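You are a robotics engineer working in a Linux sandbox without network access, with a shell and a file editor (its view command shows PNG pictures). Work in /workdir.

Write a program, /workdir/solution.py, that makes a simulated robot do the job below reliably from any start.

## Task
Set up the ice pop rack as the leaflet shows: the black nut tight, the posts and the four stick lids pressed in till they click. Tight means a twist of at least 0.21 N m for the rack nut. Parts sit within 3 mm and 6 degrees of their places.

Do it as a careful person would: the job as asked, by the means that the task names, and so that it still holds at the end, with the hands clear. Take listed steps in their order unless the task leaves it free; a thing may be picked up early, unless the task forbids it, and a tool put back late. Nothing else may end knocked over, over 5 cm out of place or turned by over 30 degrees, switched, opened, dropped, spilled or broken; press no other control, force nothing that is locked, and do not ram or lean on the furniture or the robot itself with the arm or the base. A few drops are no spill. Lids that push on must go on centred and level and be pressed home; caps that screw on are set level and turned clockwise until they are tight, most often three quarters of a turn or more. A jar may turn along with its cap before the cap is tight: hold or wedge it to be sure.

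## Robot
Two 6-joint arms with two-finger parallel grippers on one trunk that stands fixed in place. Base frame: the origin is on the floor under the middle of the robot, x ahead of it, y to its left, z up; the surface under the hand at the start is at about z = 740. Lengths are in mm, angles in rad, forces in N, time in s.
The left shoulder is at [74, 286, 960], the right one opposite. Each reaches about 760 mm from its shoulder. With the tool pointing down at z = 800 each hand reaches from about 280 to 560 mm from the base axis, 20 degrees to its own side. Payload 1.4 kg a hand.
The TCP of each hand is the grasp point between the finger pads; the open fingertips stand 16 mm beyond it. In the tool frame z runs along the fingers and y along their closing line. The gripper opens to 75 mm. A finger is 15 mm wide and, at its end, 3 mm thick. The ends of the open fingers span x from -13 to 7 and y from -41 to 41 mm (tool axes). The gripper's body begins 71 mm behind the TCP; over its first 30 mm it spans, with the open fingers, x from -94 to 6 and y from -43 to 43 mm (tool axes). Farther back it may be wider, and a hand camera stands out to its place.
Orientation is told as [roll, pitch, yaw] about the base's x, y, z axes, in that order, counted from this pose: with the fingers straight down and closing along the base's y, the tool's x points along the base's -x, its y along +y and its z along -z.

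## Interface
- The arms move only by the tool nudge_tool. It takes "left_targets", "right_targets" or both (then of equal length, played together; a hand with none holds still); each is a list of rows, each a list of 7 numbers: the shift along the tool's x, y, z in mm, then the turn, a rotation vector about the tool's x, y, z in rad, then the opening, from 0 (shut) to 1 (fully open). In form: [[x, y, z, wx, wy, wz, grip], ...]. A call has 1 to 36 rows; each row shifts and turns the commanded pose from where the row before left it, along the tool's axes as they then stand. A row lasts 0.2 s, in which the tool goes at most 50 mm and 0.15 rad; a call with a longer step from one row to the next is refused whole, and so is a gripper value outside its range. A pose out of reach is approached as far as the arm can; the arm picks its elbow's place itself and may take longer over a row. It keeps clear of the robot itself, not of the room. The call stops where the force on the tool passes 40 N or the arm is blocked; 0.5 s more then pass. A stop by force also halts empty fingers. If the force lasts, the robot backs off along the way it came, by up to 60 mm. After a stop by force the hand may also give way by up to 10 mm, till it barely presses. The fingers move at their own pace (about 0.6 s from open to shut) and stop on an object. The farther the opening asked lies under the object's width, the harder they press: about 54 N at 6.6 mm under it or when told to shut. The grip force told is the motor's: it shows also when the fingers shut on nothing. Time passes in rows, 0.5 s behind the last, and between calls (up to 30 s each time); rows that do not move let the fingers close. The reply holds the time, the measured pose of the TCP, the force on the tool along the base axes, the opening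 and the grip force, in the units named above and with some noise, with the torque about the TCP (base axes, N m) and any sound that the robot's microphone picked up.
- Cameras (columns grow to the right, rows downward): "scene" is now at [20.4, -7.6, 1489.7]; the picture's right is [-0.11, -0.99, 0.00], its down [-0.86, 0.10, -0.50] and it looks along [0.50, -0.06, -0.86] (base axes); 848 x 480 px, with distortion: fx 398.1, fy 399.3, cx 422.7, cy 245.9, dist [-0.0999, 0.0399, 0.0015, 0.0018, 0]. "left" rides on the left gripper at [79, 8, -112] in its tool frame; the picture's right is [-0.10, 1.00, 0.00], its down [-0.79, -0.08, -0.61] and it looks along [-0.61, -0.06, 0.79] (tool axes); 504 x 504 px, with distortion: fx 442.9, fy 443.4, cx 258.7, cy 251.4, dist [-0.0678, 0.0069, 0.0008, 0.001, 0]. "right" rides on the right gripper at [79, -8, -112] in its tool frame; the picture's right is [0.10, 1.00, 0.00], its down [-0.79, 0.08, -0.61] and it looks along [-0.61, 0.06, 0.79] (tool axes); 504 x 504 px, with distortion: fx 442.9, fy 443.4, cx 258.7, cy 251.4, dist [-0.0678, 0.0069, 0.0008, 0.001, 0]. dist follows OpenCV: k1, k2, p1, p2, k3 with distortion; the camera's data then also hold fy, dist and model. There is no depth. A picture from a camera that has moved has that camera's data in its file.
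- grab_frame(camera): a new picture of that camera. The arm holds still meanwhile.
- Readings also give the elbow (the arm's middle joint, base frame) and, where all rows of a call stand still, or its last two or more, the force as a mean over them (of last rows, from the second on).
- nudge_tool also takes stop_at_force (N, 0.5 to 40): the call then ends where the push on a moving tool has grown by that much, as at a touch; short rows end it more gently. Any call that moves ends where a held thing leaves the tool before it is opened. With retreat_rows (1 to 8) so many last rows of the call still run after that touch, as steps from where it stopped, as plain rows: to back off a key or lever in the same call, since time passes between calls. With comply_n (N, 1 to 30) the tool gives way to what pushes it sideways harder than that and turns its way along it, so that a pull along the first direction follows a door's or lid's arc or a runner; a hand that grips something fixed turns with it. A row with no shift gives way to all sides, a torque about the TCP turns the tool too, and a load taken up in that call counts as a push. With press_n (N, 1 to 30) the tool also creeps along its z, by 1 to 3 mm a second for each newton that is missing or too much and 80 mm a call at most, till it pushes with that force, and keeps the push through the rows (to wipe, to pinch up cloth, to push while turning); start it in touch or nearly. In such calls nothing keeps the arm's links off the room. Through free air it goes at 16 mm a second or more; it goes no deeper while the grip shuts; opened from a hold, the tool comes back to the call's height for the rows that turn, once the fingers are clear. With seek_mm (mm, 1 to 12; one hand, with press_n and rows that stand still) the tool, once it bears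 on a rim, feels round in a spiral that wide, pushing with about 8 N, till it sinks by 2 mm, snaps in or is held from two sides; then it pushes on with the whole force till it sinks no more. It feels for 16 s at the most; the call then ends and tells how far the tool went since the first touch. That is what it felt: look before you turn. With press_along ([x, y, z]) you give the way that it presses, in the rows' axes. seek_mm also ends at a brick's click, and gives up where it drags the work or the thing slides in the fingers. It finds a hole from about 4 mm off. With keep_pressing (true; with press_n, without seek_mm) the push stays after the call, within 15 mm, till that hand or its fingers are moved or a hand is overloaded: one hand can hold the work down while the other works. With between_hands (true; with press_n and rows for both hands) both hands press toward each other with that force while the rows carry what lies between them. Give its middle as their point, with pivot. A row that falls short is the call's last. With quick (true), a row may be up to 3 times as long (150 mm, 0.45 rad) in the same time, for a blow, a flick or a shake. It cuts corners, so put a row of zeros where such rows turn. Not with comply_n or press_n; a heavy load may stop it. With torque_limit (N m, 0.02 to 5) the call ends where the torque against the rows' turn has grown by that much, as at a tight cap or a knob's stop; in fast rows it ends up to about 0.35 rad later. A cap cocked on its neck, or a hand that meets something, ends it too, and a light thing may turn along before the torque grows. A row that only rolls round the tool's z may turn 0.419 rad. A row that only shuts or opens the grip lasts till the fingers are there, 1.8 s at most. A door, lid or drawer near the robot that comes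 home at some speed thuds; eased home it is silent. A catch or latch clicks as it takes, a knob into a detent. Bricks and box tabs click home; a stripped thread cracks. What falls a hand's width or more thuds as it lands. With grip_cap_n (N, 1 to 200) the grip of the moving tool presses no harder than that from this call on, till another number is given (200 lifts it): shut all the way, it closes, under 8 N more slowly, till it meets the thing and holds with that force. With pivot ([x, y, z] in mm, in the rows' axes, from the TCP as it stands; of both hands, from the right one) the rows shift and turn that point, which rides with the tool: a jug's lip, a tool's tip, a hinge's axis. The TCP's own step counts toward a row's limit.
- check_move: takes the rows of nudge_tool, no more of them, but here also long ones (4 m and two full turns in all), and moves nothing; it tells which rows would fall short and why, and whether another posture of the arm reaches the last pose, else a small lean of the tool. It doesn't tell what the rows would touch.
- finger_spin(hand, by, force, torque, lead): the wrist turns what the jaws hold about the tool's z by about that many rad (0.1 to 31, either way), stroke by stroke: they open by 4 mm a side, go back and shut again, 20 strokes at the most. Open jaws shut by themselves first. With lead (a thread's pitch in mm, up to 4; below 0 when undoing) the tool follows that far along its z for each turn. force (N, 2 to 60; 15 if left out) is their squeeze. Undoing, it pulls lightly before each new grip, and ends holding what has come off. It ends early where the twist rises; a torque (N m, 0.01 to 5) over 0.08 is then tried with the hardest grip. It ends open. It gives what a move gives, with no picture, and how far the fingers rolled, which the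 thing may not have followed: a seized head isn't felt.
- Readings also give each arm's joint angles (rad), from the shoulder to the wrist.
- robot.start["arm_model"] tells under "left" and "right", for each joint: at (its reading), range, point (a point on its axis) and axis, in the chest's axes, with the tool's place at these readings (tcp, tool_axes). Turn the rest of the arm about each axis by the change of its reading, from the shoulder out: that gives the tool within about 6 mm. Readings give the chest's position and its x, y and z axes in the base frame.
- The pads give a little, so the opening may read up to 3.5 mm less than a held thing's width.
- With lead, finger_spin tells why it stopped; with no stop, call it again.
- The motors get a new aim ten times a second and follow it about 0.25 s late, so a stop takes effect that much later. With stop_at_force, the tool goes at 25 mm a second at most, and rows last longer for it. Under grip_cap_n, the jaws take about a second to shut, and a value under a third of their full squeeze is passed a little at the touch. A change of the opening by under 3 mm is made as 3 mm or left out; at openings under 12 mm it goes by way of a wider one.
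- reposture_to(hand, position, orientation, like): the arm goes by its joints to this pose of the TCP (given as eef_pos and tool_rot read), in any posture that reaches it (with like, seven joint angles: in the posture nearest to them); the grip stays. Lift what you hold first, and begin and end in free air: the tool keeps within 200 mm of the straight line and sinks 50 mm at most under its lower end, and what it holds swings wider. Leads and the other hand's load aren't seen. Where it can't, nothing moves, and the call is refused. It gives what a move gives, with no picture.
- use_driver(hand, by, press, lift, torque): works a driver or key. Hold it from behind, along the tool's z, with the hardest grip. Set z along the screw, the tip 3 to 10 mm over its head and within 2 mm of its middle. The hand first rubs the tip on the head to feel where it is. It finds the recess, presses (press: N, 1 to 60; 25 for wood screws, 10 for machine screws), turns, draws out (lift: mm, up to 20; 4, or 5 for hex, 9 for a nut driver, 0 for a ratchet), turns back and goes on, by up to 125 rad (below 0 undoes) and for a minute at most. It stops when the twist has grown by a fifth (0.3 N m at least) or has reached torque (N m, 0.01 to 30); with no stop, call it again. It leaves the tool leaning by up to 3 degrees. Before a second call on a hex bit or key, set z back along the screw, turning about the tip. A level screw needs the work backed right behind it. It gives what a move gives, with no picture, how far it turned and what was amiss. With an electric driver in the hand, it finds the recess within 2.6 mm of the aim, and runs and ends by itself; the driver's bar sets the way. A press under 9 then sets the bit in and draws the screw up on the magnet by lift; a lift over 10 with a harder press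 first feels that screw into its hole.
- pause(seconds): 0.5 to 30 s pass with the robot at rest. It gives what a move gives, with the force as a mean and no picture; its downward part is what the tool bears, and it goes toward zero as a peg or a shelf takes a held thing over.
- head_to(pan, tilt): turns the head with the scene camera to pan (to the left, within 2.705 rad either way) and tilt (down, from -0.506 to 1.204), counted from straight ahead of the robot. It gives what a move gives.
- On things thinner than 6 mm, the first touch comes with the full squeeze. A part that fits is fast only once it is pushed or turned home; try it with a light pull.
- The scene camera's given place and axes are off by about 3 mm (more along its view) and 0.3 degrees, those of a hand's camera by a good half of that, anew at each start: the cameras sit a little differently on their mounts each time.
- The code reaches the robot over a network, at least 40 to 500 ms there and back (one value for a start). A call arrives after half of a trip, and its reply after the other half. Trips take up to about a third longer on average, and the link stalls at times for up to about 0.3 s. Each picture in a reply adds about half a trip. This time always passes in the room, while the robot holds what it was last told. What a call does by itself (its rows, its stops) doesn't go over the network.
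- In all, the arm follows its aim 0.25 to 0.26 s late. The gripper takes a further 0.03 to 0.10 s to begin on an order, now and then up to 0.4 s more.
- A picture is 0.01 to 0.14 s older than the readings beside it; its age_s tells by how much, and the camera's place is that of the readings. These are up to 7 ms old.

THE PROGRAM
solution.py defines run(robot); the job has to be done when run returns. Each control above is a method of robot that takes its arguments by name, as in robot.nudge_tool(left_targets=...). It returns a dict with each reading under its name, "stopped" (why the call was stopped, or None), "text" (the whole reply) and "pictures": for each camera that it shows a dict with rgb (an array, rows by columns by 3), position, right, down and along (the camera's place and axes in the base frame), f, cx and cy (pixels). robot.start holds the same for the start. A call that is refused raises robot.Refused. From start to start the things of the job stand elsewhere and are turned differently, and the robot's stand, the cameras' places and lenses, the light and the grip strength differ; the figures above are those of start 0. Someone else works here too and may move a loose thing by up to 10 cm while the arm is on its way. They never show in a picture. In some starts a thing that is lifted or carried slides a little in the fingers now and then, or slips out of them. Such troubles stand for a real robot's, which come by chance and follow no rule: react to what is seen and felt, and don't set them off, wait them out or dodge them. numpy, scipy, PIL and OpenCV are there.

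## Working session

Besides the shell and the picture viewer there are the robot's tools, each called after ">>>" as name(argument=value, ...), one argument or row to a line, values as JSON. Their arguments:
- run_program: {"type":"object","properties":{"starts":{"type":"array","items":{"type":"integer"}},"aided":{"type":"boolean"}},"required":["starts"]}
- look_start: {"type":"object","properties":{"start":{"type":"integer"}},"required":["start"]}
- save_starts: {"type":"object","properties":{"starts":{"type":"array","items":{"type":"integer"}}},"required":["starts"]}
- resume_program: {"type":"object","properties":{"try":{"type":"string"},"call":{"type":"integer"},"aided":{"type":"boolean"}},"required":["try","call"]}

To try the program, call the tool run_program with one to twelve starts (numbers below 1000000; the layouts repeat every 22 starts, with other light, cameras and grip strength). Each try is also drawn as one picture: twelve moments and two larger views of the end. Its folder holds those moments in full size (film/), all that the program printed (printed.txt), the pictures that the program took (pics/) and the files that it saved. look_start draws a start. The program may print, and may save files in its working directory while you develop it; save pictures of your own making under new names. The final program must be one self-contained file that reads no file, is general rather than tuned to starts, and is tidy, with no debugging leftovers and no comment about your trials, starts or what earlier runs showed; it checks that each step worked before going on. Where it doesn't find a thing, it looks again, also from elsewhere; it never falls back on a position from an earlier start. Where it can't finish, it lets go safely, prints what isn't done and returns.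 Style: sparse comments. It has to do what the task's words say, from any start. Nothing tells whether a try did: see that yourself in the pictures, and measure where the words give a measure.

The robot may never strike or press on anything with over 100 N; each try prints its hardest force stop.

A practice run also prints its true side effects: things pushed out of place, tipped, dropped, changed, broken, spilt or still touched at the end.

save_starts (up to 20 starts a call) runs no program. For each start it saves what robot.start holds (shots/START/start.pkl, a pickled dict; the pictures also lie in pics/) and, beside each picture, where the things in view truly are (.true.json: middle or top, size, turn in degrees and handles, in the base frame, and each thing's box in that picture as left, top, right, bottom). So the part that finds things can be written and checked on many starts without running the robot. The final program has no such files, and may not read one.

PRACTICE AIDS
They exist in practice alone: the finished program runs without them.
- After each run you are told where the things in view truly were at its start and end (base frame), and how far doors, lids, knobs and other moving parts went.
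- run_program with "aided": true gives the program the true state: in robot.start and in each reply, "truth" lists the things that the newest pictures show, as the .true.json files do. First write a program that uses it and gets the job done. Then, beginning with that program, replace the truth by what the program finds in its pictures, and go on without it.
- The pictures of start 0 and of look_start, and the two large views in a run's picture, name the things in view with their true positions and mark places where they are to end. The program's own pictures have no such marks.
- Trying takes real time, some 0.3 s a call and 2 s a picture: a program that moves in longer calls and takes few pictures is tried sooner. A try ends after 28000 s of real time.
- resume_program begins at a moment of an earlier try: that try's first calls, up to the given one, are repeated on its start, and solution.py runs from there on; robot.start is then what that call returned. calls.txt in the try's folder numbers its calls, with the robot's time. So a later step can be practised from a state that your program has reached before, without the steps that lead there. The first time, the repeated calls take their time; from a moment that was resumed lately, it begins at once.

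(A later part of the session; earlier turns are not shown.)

>>> run_program(
  starts=[100,103,105,110,111,112,113,114,115,116],
)

```text
start 100: the program ran to its end; ended at 1372 s after 695 calls; force stops 0; side effects: none; picture: runs/027_start100/film.png
truly, at the start (base frame, mm): mold plate middle [543.0, -202.0, 756.0], turned -91.0 degrees; round pop mold middle [661.0, 157.0, 784.0], turned -174.0 degrees; round pop mold middle [264.0, 86.0, 784.0], turned -172.0 degrees; flat pop mold middle [463.0, 304.0, 784.0], turned 72.0 degrees; flat pop mold middle [595.0, 49.0, 784.0], turned -155.0 degrees; rack post middle [345.0, 215.0, 793.0], turned -90.0 degrees; rack post middle [345.0, 165.0, 793.0], turned -90.0 degrees; rack nut middle [274.0, -158.0, 751.0], turned 152.0 degrees; round stick lid middle [605.0, -318.0, 762.0], turned 100.0 degrees; round stick lid middle [525.0, -436.0, 762.0], turned -110.0 degrees; flat stick lid middle [256.0, -355.0, 758.0], turned -141.0 degrees; flat stick lid middle [472.0, -630.0, 758.0], turned -23.0 degrees; mold board middle [425.0, 165.0, 755.0], turned -90.0 degrees; lid board middle [406.0, -514.0, 773.0], turned -91.0 degrees; rack base middle [420.0, -150.0, 793.0], turned -90.0 degrees; plate rest middle [543.0, -202.0, 747.0], turned -91.0 degrees
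truly, at the end (base frame, mm): mold plate middle [420.0, -149.0, 830.0], turned -90.0 degrees; round pop mold middle [420.0, -204.0, 801.0], turned -81.0 degrees; round pop mold middle [421.0, -96.0, 801.0], turned 121.0 degrees; flat pop mold middle [419.0, -47.0, 801.0], turned -90.0 degrees; flat pop mold middle [420.0, -252.0, 801.0], turned -90.0 degrees; rack post middle [420.0, -8.0, 794.0], turned -180.0 degrees; rack post middle [420.0, -292.0, 794.0], turned -165.0 degrees; rack nut middle [420.0, -150.0, 844.0], turned 83.0 degrees; round stick lid middle [420.0, -204.0, 839.0], turned 150.0 degrees; round stick lid middle [421.0, -96.0, 839.0], turned -61.0 degrees; flat stick lid middle [420.0, -252.0, 839.0], turned 90.0 degrees; flat stick lid middle [419.0, -47.0, 839.0], turned 90.0 degrees; lid board middle [406.0, -514.0, 773.0], turned -91.0 degrees; mold board middle [425.0, 165.0, 755.0], turned -90.0 degrees

start 103: the program ran to its end; ended at 2049 s after 958 calls; force stops 0; side effects: none; picture: runs/027_start103/film.png
truly, at the start (base frame, mm): mold plate middle [637.0, -61.0, 756.0], turned -102.0 degrees; round pop mold middle [301.0, 313.0, 784.0], turned 168.0 degrees; round pop mold middle [512.0, 387.0, 792.0], turned 88.0 degrees; flat pop mold middle [361.0, 247.0, 792.0], turned 7.0 degrees; flat pop mold middle [624.0, 168.0, 784.0], turned 98.0 degrees; rack post middle [395.0, 365.0, 793.0], turned -90.0 degrees; rack post middle [395.0, 315.0, 793.0], turned -90.0 degrees; round stick lid middle [552.0, -376.0, 762.0], turned -36.0 degrees; round stick lid middle [312.0, -370.0, 763.0], turned 134.0 degrees; flat stick lid middle [338.0, -39.0, 758.0], turned 99.0 degrees; flat stick lid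 middle [600.0, -249.0, 758.0], turned -106.0 degrees; rack base middle [470.0, 0.0, 793.0], turned -90.0 degrees; lid board middle [435.0, -314.0, 773.0], turned -84.0 degrees; mold board middle [475.0, 315.0, 755.0], turned -90.0 degrees; plate rest middle [637.0, -61.0, 747.0], turned -102.0 degrees
truly, at the end (base frame, mm): mold plate middle [470.0, 0.0, 830.0], turned -90.0 degrees; round pop mold middle [470.0, -54.0, 801.0], turned 140.0 degrees; round pop mold middle [469.0, 55.0, 801.0], turned 53.0 degrees; flat pop mold middle [470.0, -102.0, 801.0], turned -90.0 degrees; flat pop mold middle [470.0, 104.0, 801.0], turned 90.0 degrees; rack post middle [470.0, 142.0, 794.0], turned -135.0 degrees; rack post middle [470.0, -142.0, 794.0], turned -105.0 degrees; rack nut middle [470.0, 0.0, 844.0], turned -70.0 degrees; round stick lid middle [469.0, 55.0, 839.0], turned -120.0 degrees; round stick lid middle [470.0, -54.0, 839.0], turned 166.0 degrees; flat stick lid middle [470.0, -102.0, 839.0], turned 90.0 degrees; flat stick lid middle [470.0, 104.0, 839.0], turned -90.0 degrees; lid board middle [425.0, -305.0, 773.0], turned -87.0 degrees; mold board middle [475.0, 315.0, 755.0], turned -90.0 degrees

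start 105: the program ran to its end; ended at 1282 s after 574 calls; force stops 0; side effects: none; picture: runs/027_start105/film.png
truly, at the start (base frame, mm): mold plate middle [485.0, 59.0, 756.0], turned -91.0 degrees; round pop mold middle [552.0, 267.0, 784.0], turned 125.0 degrees; round pop mold middle [394.0, 265.0, 784.0], turned 92.0 degrees; flat pop mold middle [248.0, 534.0, 784.0], turned 120.0 degrees; flat pop mold middle [623.0, 243.0, 784.0], turned 60.0 degrees; rack post middle [293.0, 426.0, 793.0], turned -91.0 degrees; rack post middle [292.0, 376.0, 793.0], turned -91.0 degrees; rack nut middle [225.0, 182.0, 751.0], turned -31.0 degrees; round stick lid middle [418.0, -355.0, 757.0], turned -81.0 degrees; round stick lid middle [553.0, -48.0, 762.0], turned -172.0 degrees; flat stick lid middle [216.0, -266.0, 758.0], turned 137.0 degrees; flat stick lid middle [197.0, 26.0, 758.0], turned 115.0 degrees; lid board middle [361.0, -265.0, 773.0], turned -75.0 degrees; mold board middle [372.0, 374.0, 755.0], turned -91.0 degrees; rack base middle [370.0, 50.0, 793.0], turned -90.0 degrees; plate rest middle [485.0, 59.0, 747.0], turned -91.0 degrees
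truly, at the end (base frame, mm): mold plate middle [370.0, 49.0, 830.0], turned -90.0 degrees; round pop mold middle [370.0, 104.0, 801.0], turned 99.0 degrees; round pop mold middle [369.0, -4.0, 801.0], turned 45.0 degrees; flat pop mold middle [369.0, -53.0, 801.0], turned -90.0 degrees; flat pop mold middle [371.0, 153.0, 801.0], turned -90.0 degrees; rack post middle [370.0, 192.0, 794.0], turned -135.0 degrees; rack post middle [370.0, -92.0, 794.0], turned -180.0 degrees; rack nut middle [370.0, 50.0, 844.0], turned -171.0 degrees; round stick lid middle [369.0, -4.0, 839.0], turned 176.0 degrees; round stick lid middle [370.0, 104.0, 839.0], turned -164.0 degrees; flat stick lid middle [371.0, 153.0, 839.0], turned -90.0 degrees; flat stick lid middle [369.0, -53.0, 839.0], turned -90.0 degrees; mold board middle [372.0, 374.0, 755.0], turned -91.0 degrees; lid board middle [361.0, -265.0, 773.0], turned -75.0 degrees

start 110: the program ran to its end; ended at 1216 s after 649 calls; force stops 0; side effects: none; picture: runs/027_start110/film.png
truly, at the start (base frame, mm): mold plate middle [564.0, -135.0, 756.0], turned -105.0 degrees; round pop mold middle [316.0, 114.0, 784.0], turned -27.0 degrees; round pop mold middle [506.0, 364.0, 784.0], turned -160.0 degrees; flat pop mold middle [623.0, 93.0, 784.0], turned -115.0 degrees; flat pop mold middle [673.0, 179.0, 784.0], turned -74.0 degrees; rack post middle [345.0, 265.0, 793.0], turned -90.0 degrees; rack post middle [345.0, 215.0, 793.0], turned -90.0 degrees; rack nut middle [300.0, -69.0, 751.0], turned -73.0 degrees; round stick lid middle [596.0, -332.0, 763.0], turned 20.0 degrees; round stick lid middle [514.0, -555.0, 763.0], turned -112.0 degrees; flat stick lid middle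 [403.0, -340.0, 766.0], turned 90.0 degrees; flat stick lid middle [268.0, -371.0, 758.0], turned 10.0 degrees; lid board middle [425.0, -415.0, 773.0], turned -90.0 degrees; rack base middle [420.0, -100.0, 793.0], turned -90.0 degrees; mold board middle [425.0, 215.0, 755.0], turned -90.0 degrees; plate rest middle [564.0, -135.0, 747.0], turned -105.0 degrees
truly, at the end (base frame, mm): mold plate middle [420.0, -101.0, 830.0], turned -90.0 degrees; round pop mold middle [420.0, -46.0, 801.0], turned -54.0 degrees; round pop mold middle [420.0, -154.0, 801.0], turned 95.0 degrees; flat pop mold middle [419.0, -204.0, 801.0], turned -90.0 degrees; flat pop mold middle [420.0, 3.0, 801.0], turned -90.0 degrees; rack post middle [420.0, 42.0, 794.0], turned -90.0 degrees; rack post middle [420.0, -242.0, 794.0], turned -105.0 degrees; rack nut middle [420.0, -100.0, 844.0], turned -161.0 degrees; round stick lid middle [420.0, -46.0, 839.0], turned -47.0 degrees; round stick lid middle [420.0, -154.0, 839.0], turned -26.0 degrees; flat stick lid middle [419.0, -204.0, 839.0], turned -90.0 degrees; flat stick lid middle [420.0, 3.0, 839.0], turned -90.0 degrees; lid board middle [425.0, -415.0, 773.0], turned -90.0 degrees; mold board middle [425.0, 215.0, 755.0], turned -90.0 degrees

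start 111: the program ran to its end; ended at 1108 s after 595 calls; force stops 0; side effects: none; picture: runs/027_start111/film.png
truly, at the start (base frame, mm): mold plate middle [555.0, -50.0, 756.0], turned -90.0 degrees; round pop mold middle [292.0, 161.0, 784.0], turned -115.0 degrees; round pop mold middle [441.0, 392.0, 784.0], turned 92.0 degrees; flat pop mold middle [623.0, 214.0, 784.0], turned -77.0 degrees; flat pop mold middle [381.0, 386.0, 784.0], turned 171.0 degrees; rack post middle [345.0, 315.0, 793.0], turned -90.0 degrees; rack post middle [345.0, 265.0, 793.0], turned -90.0 degrees; rack nut middle [310.0, 414.0, 751.0], turned 39.0 degrees; round stick lid middle [432.0, -484.0, 763.0], turned -157.0 degrees; round stick lid middle [260.0, -248.0, 763.0], turned -77.0 degrees; flat stick lid middle [545.0, -239.0, 758.0], turned 146.0 degrees; flat stick lid middle [336.0, -265.0, 758.0], turned 61.0 degrees; mold board middle [425.0, 265.0, 755.0], turned -90.0 degrees; rack base middle [420.0, -50.0, 793.0], turned -90.0 degrees; plate rest middle [555.0, -50.0, 747.0], turned -90.0 degrees; lid board middle [425.0, -365.0, 773.0], turned -90.0 degrees
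truly, at the end (base frame, mm): mold plate middle [420.0, -50.0, 830.0], turned -90.0 degrees; round pop mold middle [421.0, 4.0, 801.0], turned -136.0 degrees; round pop mold middle [420.0, -105.0, 801.0], turned 20.0 degrees; flat pop mold middle [421.0, 53.0, 801.0], turned -90.0 degrees; flat pop mold middle [420.0, -154.0, 801.0], turned 89.0 degrees; rack post middle [420.0, 92.0, 794.0], turned -135.0 degrees; rack post middle [420.0, -192.0, 794.0], turned -167.0 degrees; rack nut middle [420.0, -50.0, 844.0], turned -104.0 degrees; round stick lid middle [420.0, -105.0, 839.0], turned 168.0 degrees; round stick lid middle [421.0, 4.0, 839.0], turned 108.0 degrees; flat stick lid middle [421.0, 53.0, 839.0], turned -90.0 degrees; flat stick lid middle [420.0, -154.0, 839.0], turned -90.0 degrees; lid board middle [425.0, -365.0, 773.0], turned -90.0 degrees; mold board middle [425.0, 265.0, 755.0], turned -90.0 degrees

start 112: the program ran to its end; ended at 1108 s after 554 calls; force stops 0; side effects: none; picture: runs/027_start112/film.png
truly, at the start (base frame, mm): mold plate middle [559.0, -5.0, 756.0], turned -94.0 degrees; round pop mold middle [293.0, 175.0, 784.0], turned 78.0 degrees; round pop mold middle [299.0, 16.0, 784.0], turned -139.0 degrees; flat pop mold middle [450.0, 154.0, 784.0], turned -160.0 degrees; flat pop mold middle [548.0, 411.0, 784.0], turned -99.0 degrees; rack post middle [345.0, 315.0, 793.0], turned -90.0 degrees; rack post middle [345.0, 265.0, 793.0], turned -90.0 degrees; rack nut middle [420.0, 396.0, 751.0], turned 149.0 degrees; round stick lid middle [631.0, -383.0, 757.0], turned 14.0 degrees; round stick lid middle [400.0, -489.0, 762.0], turned -180.0 degrees; flat stick lid middle [448.0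, -286.0, 758.0], turned 161.0 degrees; flat stick lid middle [577.0, -471.0, 758.0], turned 27.0 degrees; mold board middle [425.0, 265.0, 755.0], turned -90.0 degrees; rack base middle [420.0, -50.0, 793.0], turned -90.0 degrees; plate rest middle [559.0, -5.0, 747.0], turned -94.0 degrees; lid board middle [491.0, -375.0, 773.0], turned -80.0 degrees
truly, at the end (base frame, mm): mold plate middle [420.0, -49.0, 830.0], turned -90.0 degrees; round pop mold middle [421.0, 4.0, 801.0], turned 116.0 degrees; round pop mold middle [419.0, -103.0, 801.0], turned -157.0 degrees; flat pop mold middle [419.0, -152.0, 801.0], turned -90.0 degrees; flat pop mold middle [420.0, 53.0, 801.0], turned 90.0 degrees; rack post middle [420.0, 92.0, 794.0], turned -165.0 degrees; rack post middle [420.0, -192.0, 794.0], turned -164.0 degrees; rack nut middle [420.0, -50.0, 844.0], turned 18.0 degrees; round stick lid middle [421.0, 4.0, 839.0], turned 134.0 degrees; round stick lid middle [419.0, -103.0, 839.0], turned 136.0 degrees; flat stick lid middle [420.0, 53.0, 839.0], turned -90.0 degrees; flat stick lid middle [419.0, -152.0, 839.0], turned 90.0 degrees; lid board middle [491.0, -375.0, 773.0], turned -80.0 degrees; mold board middle [425.0, 265.0, 755.0], turned -90.0 degrees

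start 113: the program ran to its end; ended at 2355 s after 921 calls; force stops 1, the hardest at 45 N; side effects: none; picture: runs/027_start113/film.png
truly, at the start (base frame, mm): mold plate middle [477.0, -75.0, 756.0], turned -89.0 degrees; round pop mold middle [452.0, 160.0, 784.0], turned -85.0 degrees; round pop mold middle [269.0, 128.0, 784.0], turned 107.0 degrees; flat pop mold middle [493.0, 371.0, 792.0], turned -103.0 degrees; flat pop mold middle [256.0, -96.0, 784.0], turned -115.0 degrees; rack post middle [318.0, 369.0, 793.0], turned -94.0 degrees; rack post middle [315.0, 319.0, 793.0], turned -94.0 degrees; rack nut middle [231.0, 273.0, 751.0], turned 13.0 degrees; round stick lid middle [389.0, -271.0, 761.0], turned -140.0 degrees; round stick lid middle [567.0, -304.0, 763.0], turned -55.0 degrees; flat stick lid middle [298.0, -486.0, 758.0], turned -170.0 degrees; flat stick lid middle [270.0, -172.0, 758.0], turned 178.0 degrees; lid board middle [375.0, -365.0, 773.0], turned -90.0 degrees; mold board middle [395.0, 313.0, 755.0], turned -94.0 degrees; rack base middle [370.0, -50.0, 793.0], turned -90.0 degrees; plate rest middle [477.0, -75.0, 747.0], turned -89.0 degrees
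truly, at the end (base frame, mm): mold plate middle [453.0, 101.0, 831.0], turned -88.0 degrees; round pop mold middle [484.0, 178.0, 764.0], turned 88.0 degrees; round pop mold middle [269.0, 128.0, 784.0], turned 107.0 degrees; flat pop mold middle [591.0, 266.0, 752.0], turned -90.0 degrees; flat pop mold middle [256.0, -96.0, 784.0], turned -115.0 degrees; rack post middle [448.0, 243.0, 794.0], turned -28.0 degrees; rack post middle [459.0, -41.0, 794.0], turned 161.0 degrees; rack nut middle [231.0, 273.0, 751.0], turned 13.0 degrees; round stick lid middle [389.0, -271.0, 761.0], turned -140.0 degrees; round stick lid middle [567.0, -304.0, 763.0], turned -55.0 degrees; flat stick lid middle [298.0, -486.0, 758.0], turned -170.0 degrees; flat stick lid middle [424.0, -330.0, 806.0], turned 120.0 degrees; lid board middle [375.0, -365.0, 773.0], turned -90.0 degrees; mold board middle [396.0, 344.0, 755.0], turned -88.0 degrees
Not done: nut, round mold, round mold, flat mold, flat mold, round lid, round lid, flat lid, flat lid (the nut is not where it was).

start 114: the program ran to its end; ended at 1320 s after 575 calls; force stops 0; side effects: none; picture: runs/027_start114/film.png
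truly, at the start (base frame, mm): mold plate middle [605.0, 50.0, 756.0], turned -90.0 degrees; round pop mold middle [422.0, 499.0, 784.0], turned 75.0 degrees; round pop mold middle [574.0, 463.0, 784.0], turned 26.0 degrees; flat pop mold middle [330.0, -7.0, 784.0], turned -96.0 degrees; flat pop mold middle [536.0, 312.0, 792.0], turned -151.0 degrees; rack post middle [335.0, 377.0, 793.0], turned -88.0 degrees; rack post middle [337.0, 327.0, 793.0], turned -88.0 degrees; rack nut middle [350.0, 152.0, 751.0], turned -133.0 degrees; round stick lid middle [320.0, -110.0, 762.0], turned 96.0 degrees; round stick lid middle [613.0, -261.0, 763.0], turned 165.0 degrees; flat stick lid middle [649.0, -65.0, 758.0], turned -30.0 degrees; flat stick lid middle [570.0, -9.0, 760.0], turned -180.0 degrees; rack base middle [470.0, 50.0, 793.0], turned -90.0 degrees; lid board middle [475.0, -265.0, 773.0], turned -90.0 degrees; mold board middle [416.0, 329.0, 755.0], turned -88.0 degrees; plate rest middle [605.0, 50.0, 747.0], turned -90.0 degrees
truly, at the end (base frame, mm): mold plate middle [470.0, 51.0, 830.0], turned -90.0 degrees; round pop mold middle [470.0, -3.0, 801.0], turned 44.0 degrees; round pop mold middle [574.0, 463.0, 784.0], turned 26.0 degrees; flat pop mold middle [330.0, -7.0, 784.0], turned -96.0 degrees; flat pop mold middle [536.0, 312.0, 792.0], turned -151.0 degrees; rack post middle [470.0, 192.0, 794.0], turned -105.0 degrees; rack post middle [470.0, -92.0, 794.0], turned -165.0 degrees; rack nut middle [470.0, 50.0, 844.0], turned 141.0 degrees; round stick lid middle [320.0, -110.0, 762.0], turned 96.0 degrees; round stick lid middle [613.0, -261.0, 763.0], turned 165.0 degrees; flat stick lid middle [665.0, -58.0, 758.0], turned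 -48.0 degrees; flat stick lid middle [428.0, -228.0, 806.0], turned 118.0 degrees; mold board middle [416.0, 329.0, 755.0], turned -88.0 degrees; lid board middle [475.0, -265.0, 773.0], turned -90.0 degrees
Not done: round mold, flat mold, flat mold, round lid, round lid, flat lid, flat lid (a round mold was not found).

start 115: the program ran to its end; ended at 1104 s after 616 calls; force stops 0; side effects: none; picture: runs/027_start115/film.png
truly, at the start (base frame, mm): mold plate middle [675.0, -36.0, 756.0], turned -90.0 degrees; round pop mold middle [723.0, 301.0, 792.0], turned -76.0 degrees; round pop mold middle [475.0, 427.0, 784.0], turned 140.0 degrees; flat pop mold middle [379.0, 408.0, 784.0], turned 83.0 degrees; flat pop mold middle [430.0, 111.0, 752.0], turned 64.0 degrees; rack post middle [526.0, 297.0, 793.0], turned -93.0 degrees; rack post middle [523.0, 248.0, 793.0], turned -93.0 degrees; rack nut middle [420.0, 166.0, 751.0], turned -18.0 degrees; round stick lid middle [402.0, -102.0, 763.0], turned -83.0 degrees; round stick lid middle [459.0, -296.0, 770.0], turned -37.0 degrees; flat stick lid middle [348.0, -143.0, 759.0], turned 165.0 degrees; flat stick lid middle [486.0, -480.0, 758.0], turned -177.0 degrees; rack base middle [520.0, -50.0, 793.0], turned -90.0 degrees; lid board middle [510.0, -345.0, 773.0], turned -122.0 degrees; plate rest middle [675.0, -36.0, 747.0], turned -90.0 degrees
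truly, at the end (base frame, mm): mold plate middle [520.0, -50.0, 830.0], turned -90.0 degrees; round pop mold middle [520.0, 4.0, 801.0], turned -151.0 degrees; round pop mold middle [521.0, -104.0, 801.0], turned 80.0 degrees; flat pop mold middle [519.0, 53.0, 801.0], turned -90.0 degrees; flat pop mold middle [520.0, -152.0, 801.0], turned -90.0 degrees; rack post middle [520.0, 92.0, 794.0], turned -120.0 degrees; rack post middle [520.0, -192.0, 794.0], turned -135.0 degrees; rack nut middle [520.0, -50.0, 844.0], turned -90.0 degrees; round stick lid middle [520.0, 4.0, 839.0], turned 167.0 degrees; round stick lid middle [521.0, -104.0, 839.0], turned 119.0 degrees; flat stick lid middle [520.0, -152.0, 839.0], turned -90.0 degrees; flat stick lid middle [519.0, 53.0, 839.0], turned -89.0 degrees; lid board middle [510.0, -345.0, 773.0], turned -122.0 degrees

start 116: the program ran to its end; ended at 1293 s after 601 calls; force stops 0; side effects: none; picture: runs/027_start116/film.png
truly, at the start (base frame, mm): mold plate middle [539.0, -13.0, 756.0], turned -89.0 degrees; round pop mold middle [368.0, 371.0, 792.0], turned 2.0 degrees; round pop mold middle [277.0, 20.0, 784.0], turned 93.0 degrees; flat pop mold middle [555.0, 234.0, 784.0], turned -103.0 degrees; flat pop mold middle [384.0, 160.0, 759.0], turned 99.0 degrees; rack post middle [303.0, 343.0, 793.0], turned -88.0 degrees; rack post middle [305.0, 293.0, 793.0], turned -88.0 degrees; rack nut middle [411.0, 430.0, 751.0], turned -91.0 degrees; round stick lid middle [570.0, -206.0, 762.0], turned -13.0 degrees; round stick lid middle [343.0, -224.0, 762.0], turned 77.0 degrees; flat stick lid middle [555.0, -265.0, 758.0], turned 158.0 degrees; flat stick lid middle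 [296.0, -375.0, 758.0], turned -82.0 degrees; mold board middle [385.0, 297.0, 755.0], turned -88.0 degrees; rack base middle [420.0, 0.0, 793.0], turned -90.0 degrees; plate rest middle [539.0, -13.0, 747.0], turned -89.0 degrees; lid board middle [417.0, -331.0, 773.0], turned -89.0 degrees
truly, at the end (base frame, mm): mold plate middle [421.0, 0.0, 830.0], turned -90.0 degrees; round pop mold middle [421.0, -54.0, 801.0], turned -76.0 degrees; round pop mold middle [420.0, 55.0, 801.0], turned 109.0 degrees; flat pop mold middle [421.0, 103.0, 801.0], turned -91.0 degrees; flat pop mold middle [421.0, -102.0, 801.0], turned 90.0 degrees; rack post middle [420.0, 142.0, 794.0], turned -105.0 degrees; rack post middle [420.0, -142.0, 794.0], turned -179.0 degrees; rack nut middle [420.0, 0.0, 844.0], turned 166.0 degrees; round stick lid middle [420.0, 55.0, 839.0], turned 168.0 degrees; round stick lid middle [421.0, -54.0, 839.0], turned -120.0 degrees; flat stick lid middle [421.0, -102.0, 839.0], turned -90.0 degrees; flat stick lid middle [421.0, 103.0, 839.0], turned -91.0 degrees; mold board middle [385.0, 297.0, 755.0], turned -88.0 degrees; lid board middle [417.0, -331.0, 773.0], turned -89.0 degrees
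```

```bash
cd /workdir; grep SETBACK runs/027_*/log.txt | cut -c1-200; cat dev/lg.sh; cat dev/tail.py
```

```text
runs/027_start100/log.txt:265 560.0      !! SETBACK the left arm was stopped on its way
runs/027_start100/log.txt:442 885.7      !! SETBACK the round lid lies otherwise than expected
runs/027_start100/log.txt:444 889.7      !! SETBACK the round lid is not where it was
runs/027_start100/log.txt:447 897.1      !! SETBACK the round lid lies otherwise than expected
runs/027_start100/log.txt:493 998.1      !! SETBACK the round lid is not where it was
runs/027_start100/log.txt:642 1266.0      !! SETBACK the right arm was stopped on its way
runs/027_start103/log.txt:129 299.1      !! SETBACK the nut is not where it was
runs/027_start103/log.txt:297 695.7      !! SETBACK the left arm was stopped on its way
runs/027_start103/log.txt:630 1350.1        !! SETBACK the flat lid does not go in
runs/027_start103/log.txt:715 1527.5        !! SETBACK the flat lid does not go in
runs/027_start103/log.txt:801 1712.8        !! SETBACK the flat lid does not go in
runs/027_start103/log.txt:892 1902.3        !! SETBACK the flat lid does not go in
runs/027_start110/log.txt:313 617.5      !! SETBACK the round lid lies otherwise than expected
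runs/027_start110/log.txt:315 624.2      !! SETBACK the round lid is not where it was
runs/027_start110/log.txt:317 632.4      !! SETBACK the round lid is not where it was
runs/027_start110/log.txt:353 714.5      !! SETBACK the right arm was stopped on its way
runs/027_start110/log.txt:409 816.0      !! SETBACK the round lid lies otherwise than expected
runs/027_start110/log.txt:411 821.4      !! SETBACK the round lid lies otherwise than expected
runs/027_start110/log.txt:418 833.5      !! SETBACK the round lid has slipped
runs/027_start111/log.txt:374 735.6        !! SETBACK the round lid has turned in the hand
runs/027_start111/log.txt:519 988.5      !! SETBACK the right arm was stopped on its way
runs/027_start113/log.txt: 41 107.2        !! SETBACK the flat lid has turned in the hand
runs/027_start113/log.txt: 74 178.5        !! SETBACK the post does not click
runs/027_start113/log.txt: 84 194.9        !! SETBACK the post does not click
runs/027_start113/log.txt: 96 214.2        !! SETBACK the post does not click
runs/027_start113/log.txt:144 347.3      !! SETBACK the post is not where it was
runs/027_start113/log.txt:211 572.6      !! SETBACK the post is not where it was
runs/027_start113/log.txt:283 814.1      !! SETBACK the post lies otherwise than expected
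runs/027_start113/log.txt:294 848.2      !! SETBACK the right arm was stopped on its way
runs/027_start113/log.txt:367 973.3        !! SETBACK the post does not go in
runs/027_start113/log.txt:453 1122.0      !! SETBACK the left arm was stopped on its way
runs/027_start113/log.txt:639 1528.5      !! SETBACK the nut is not where it was
runs/027_start113/log.txt:697 1693.3      !! SETBACK the nut is not where it was
runs/027_start113/log.txt:730 1773.6    !! SETBACK the nut cannot be brought to its place
runs/027_start113/log.txt:768 1889.6    !! SETBACK the nut cannot be brought to its place
runs/027_start113/log.txt:768 1889.6    !! SETBACK the nut cannot be brought to its place
runs/027_start113/log.txt:768 1889.6    !! SETBACK the nut cannot be brought to its place
runs/027_start113/log.txt:768 1889.6    !! SETBACK the nut cannot be brought to its place
runs/027_start113/log.txt:852 2149.0      !! SETBACK the nut is not where it was
runs/027_start113/log.txt:885 2229.4    !! SETBACK the nut cannot be brought to its place
runs/027_start113/log.txt:885 2229.4    !! SETBACK the nut cannot be brought to its place
runs/027_start113/log.txt:885 2229.4    !! SETBACK the nut cannot be brought to its place
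runs/027_start113/log.txt:920 2351.0      !! SETBACK the nut is not where it was
runs/027_start114/log.txt:410 888.7    !! SETBACK a round mold was not found
runs/027_start114/log.txt:410 888.7    !! SETBACK a round mold was not found
runs/027_start114/log.txt:410 888.7    !! SETBACK a round mold was not found
runs/027_start114/log.txt:457 1003.7    !! SETBACK a round mold was not found
runs/027_start114/log.txt:457 1003.7    !! SETBACK a round mold was not found
runs/027_start114/log.txt:457 1003.7    !! SETBACK a round mold was not found
runs/027_start114/log.txt:482 1052.4    !! SETBACK a round mold was not found
runs/027_start114/log.txt:482 1052.4    !! SETBACK a round mold was not found
runs/027_start114/log.txt:482 1052.4    !! SETBACK a round mold was not found
runs/027_start114/log.txt:482 1052.4    !! SETBACK a round mold was not found
runs/027_start114/log.txt:512 1143.8    !! SETBACK a round mold was not found
runs/027_start114/log.txt:512 1143.8    !! SETBACK a round mold was not found
runs/027_start114/log.txt:512 1143.8    !! SETBACK a round mold was not found
runs/027_start114/log.txt:512 1143.8    !! SETBACK a round mold was not found
runs/027_start114/log.txt:574 1314.5    !! SETBACK a round mold was not found
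# sh dev/lg.sh RUN FROM TO [lag] : compact log
awk -v a=$2 -v b=$3 '$1>=a && $1<=b' /workdir/runs/$1/log.txt | sed -E 's/  +/ /g; s/\[ /[/g; s/; the commanded pose.*//; s/stopped in row ([0-9]+) \([a-z]+ hand\):/STOP\1/; s/grip_c=200//; s/stop_a=10/s/' | if [ -z "$4" ]; then sed -E 's/lag \[[^]]*\] \[[^]]*\] //'; else cat; fi | cut -c1-${W:-170}


# ================= development only =================
import os, pickle, time, traceback
np.set_printoptions(suppress=True, linewidth=200, precision=1)
_S = dict(calls=0, t=0.0, looks=0, depth=0)
_F = open("log.txt", "w", buffering=1)
def L(*a): print("%3d %5.1f" % (_S["calls"], _S["t"]), "  " * _S["depth"], *a, file=_F)
def _name(a):
    if isinstance(a, Thing): return "%s%s l%.0f" % (a.kind, a.middle(), np.degrees(lean(a.place())))
    if isinstance(a, Arm): return a.name
    if isinstance(a, Plan): return "%s %s w%.0f pitch%.0f skew%d cost%.1f" % (_name(a.thing), a.arm.name, a.width, np.degrees(np.arccos(-a.grasp[2, 2])), a.skew, a.cost)
    if isinstance(a, Berth): return "%s%s l%.0f" % (a.host.kind if a.host else "table", a.pose[:3, 3], np.degrees(lean(a.pose)))
    if isinstance(a, np.ndarray): return str(a.shape)
    return str(a)[:40]
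def _wrap(cls, name):
    f = getattr(cls, name)
    def g(self, *a, **k):
        L("%s.%s" % (cls.__name__[0], name), *map(_name, a)); _S["depth"] += 1
        try: return f(self, *a, **k)
        except Setback as e:
            if not hasattr(e, "told"): e.told = 1; L("!! SETBACK", e)
            raise
        finally: _S["depth"] -= 1
    setattr(cls, name, g)
for _n in "survey scan pick put lower press set_down let_go screw tighten install make_room check".split(): _wrap(Job, _n)
_wrap(World, "lose")
class _Robot:
    def __init__(s, r): s.r, s.start, s.Refused = r, r.start, r.Refused
    def __getattr__(s, n):
        def call(**k):
            _S["calls"] += 1; r = getattr(s.r, n)(**k); _S["t"] = r.get("time", _S["t"]); _S["reply"] = r
            if "truth" in r: _S["truth"] = r["truth"]
            return r
        return call
_play = Arm.play
def play(self, poses, **o):
    self.heard, old = "", self.heard; ok = _play(self, poses, **o)
    t = self.tool(); d = untwist(self.command @ inv(self.pose))[3:]
    L("-", self.name[0], len(poses), "at", t[:3, 3], "lag", self.command[:3, 3] - self.pose[:3, 3], np.degrees(d), "F", self.force, "Tz %.2f w %.1f" % (self.torque[2], self.width),
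      *(["held", self.held.place()[:3, 3]] if self.held else []), *(["%s=%s" % (k[:6], v) for k, v in o.items()]), self.heard, (_S["reply"].get("stopped") or "")[:150], *[l[:150] for l in _S["reply"]["text"].split("\n") if "out of reach" in l])
    self.heard = old + self.heard
    return ok
Arm.play = play
_look, _regain = World.look, World.regain
def regain(self, view, thing, old):
    p = thing.middle(); r = _regain(self, view, thing, old)
    if r: L("  regained", thing.kind, thing.middle() - p, "was %.2f" % old.score)
    else: _S["bad"].append("%s %.2f/%.2f" % (thing.kind, old.score, old.share))
    return r
def look(self, arm):
    t0 = time.process_time(); _S["bad"] = []; before = {t: inv(arm.tool()) @ t.place() for t in self.things}
    os.makedirs("lk", exist_ok=True)
    pickle.dump(dict(arms=[{k: getattr(a, k) for k in _ARM + ["grasp", "taken"] if k != "lens"} for a in self.arms], cov=np.float32(self.covariance), seated=self.seated, lost=self.lost,
                     things=[(t.kind, t.pose, t.slot, t.holder and t.holder.name) for t in self.things]), open("lk/look_%04d.pkl" % (_S["calls"] + 1), "wb"))
    v = _look(self, arm); _S["looks"] += 1; im = np.array(_S["reply"]["pictures"][arm.name]["rgb"])[:400].copy()
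    for t in self.things:
        if t.holder in (None, arm):
            o, _ = v.outline(t.shape, t.place(), self.in_front(v, t.shape, t.place(), t), 150)
            for p in v.pixels(apply(t.place(), o.points)): cv2.circle(im, tuple(np.int32(p * 8)), 5, (255, 0, 0) if t in v.used else (0, 0, 255), -1, cv2.LINE_AA, 3)
    os.makedirs("ov", exist_ok=True); cv2.putText(im, str(_S["calls"]), (5, 392), 0, 0.8, (255, 255, 0), 2)
    cv2.imwrite("ov/%04d.jpg" % _S["calls"], im[..., ::-1], [cv2.IMWRITE_JPEG_QUALITY, 88])
    L("look %.1fs" % (time.process_time() - t0), *["%s %.2f d%.1f;" % (t.kind, s, norm(apply(before[t], t.shape.middle) - apply(inv(arm.tool()), t.middle()))) for t, s in v.used.items()], *(["BAD", *_S["bad"]] if _S["bad"] else []))
    return v
World.look, World.regain = look, regain
_track, _identify = World.track, World.identify
def track(self, view, thing):
    old = thing.pose
    try: _track(self, view, thing)
    finally:
        d = untwist(shift(*-PAD) @ thing.pose @ inv(old) @ shift(*PAD))
        if norm(d[:3]) > 2.5 or norm(d[3:]) > 0.05: L("  tracked", d[:3], np.degrees(d[3:]))
def identify(self, kind, *a):
    r = _identify(self, kind, *a)
    if r and self.scenery.min() < 741 and _S["calls"] > 30: L("  identified", _name(self.things[-1]), self.things[-1].pose[:3, 2] * 100)
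    return r
World.track, World.identify = track, identify
_ARM = "error anchor command lead free_lead opening lens lens_mount lens_offsets held_width".split()
def _save(job):
    w = job.world
    pickle.dump(dict(arms=[{k: getattr(a, k) for k in _ARM} for a in w.arms], cov=w.covariance, scenery=np.float16(w.scenery - 740), seated=w.seated, lost=w.lost,
                     things=[(t.kind, t.pose, t.slot) for t in w.things]), open("state_%04d.pkl" % _S["calls"], "wb"))
    L("STATE", [(k, x) for k, x in w.seated][-1:], "cpu %.0f" % time.process_time())
def _load(robot, path):
    st = pickle.load(open(path, "rb")); robot.start = {**robot.start, "pictures": {n: a["lens"] for n, a in zip(("left", "right"), st["arms"])}}
    job = Job(robot); w = job.world
    for a, d in zip(w.arms, st["arms"]): a.__dict__.update(d)
    w.covariance, w.scenery, w.seated, w.lost = st["cov"], np.float32(st["scenery"]) + 740, st["seated"], st["lost"]
    w.things = [Thing(k, p, s) for k, p, s in st["things"]]; w.rack.shape = rack_shape(w.seated)
    return job
_install, _survey = Job.install, Job.survey
def install(self, kind):
    _install(self, kind); _save(self)
def survey(self):
    _survey(self)
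    for t in self.world.things: L("found", _name(t))
    _save(self)
Job.install, Job.survey = install, survey
_run = run
def run(robot):
    robot = _Robot(robot)
    try:
        if RESUME:
            _S["calls"] = int(RESUME[-8:-4]); job = _load(robot, RESUME)
            try: resumed(job)
            except Setback as e: print("Not done", e)
            job.persist(job.park)
        else: _run(robot)
    except Exception:
        L(traceback.format_exc()); print(traceback.format_exc()[-200:])
    L("END cpu %.0f looks %d rss %d" % (time.process_time(), _S["looks"], __import__("resource").getrusage(0).ru_maxrss / 1024))
def resumed(job):
    job.persist(job.make_room) if not job.world.seated else 0
    for kind in SEATS:
        for _ in job.world.open_seats(kind): job.persist(job.install, kind)
RESUME = None
```

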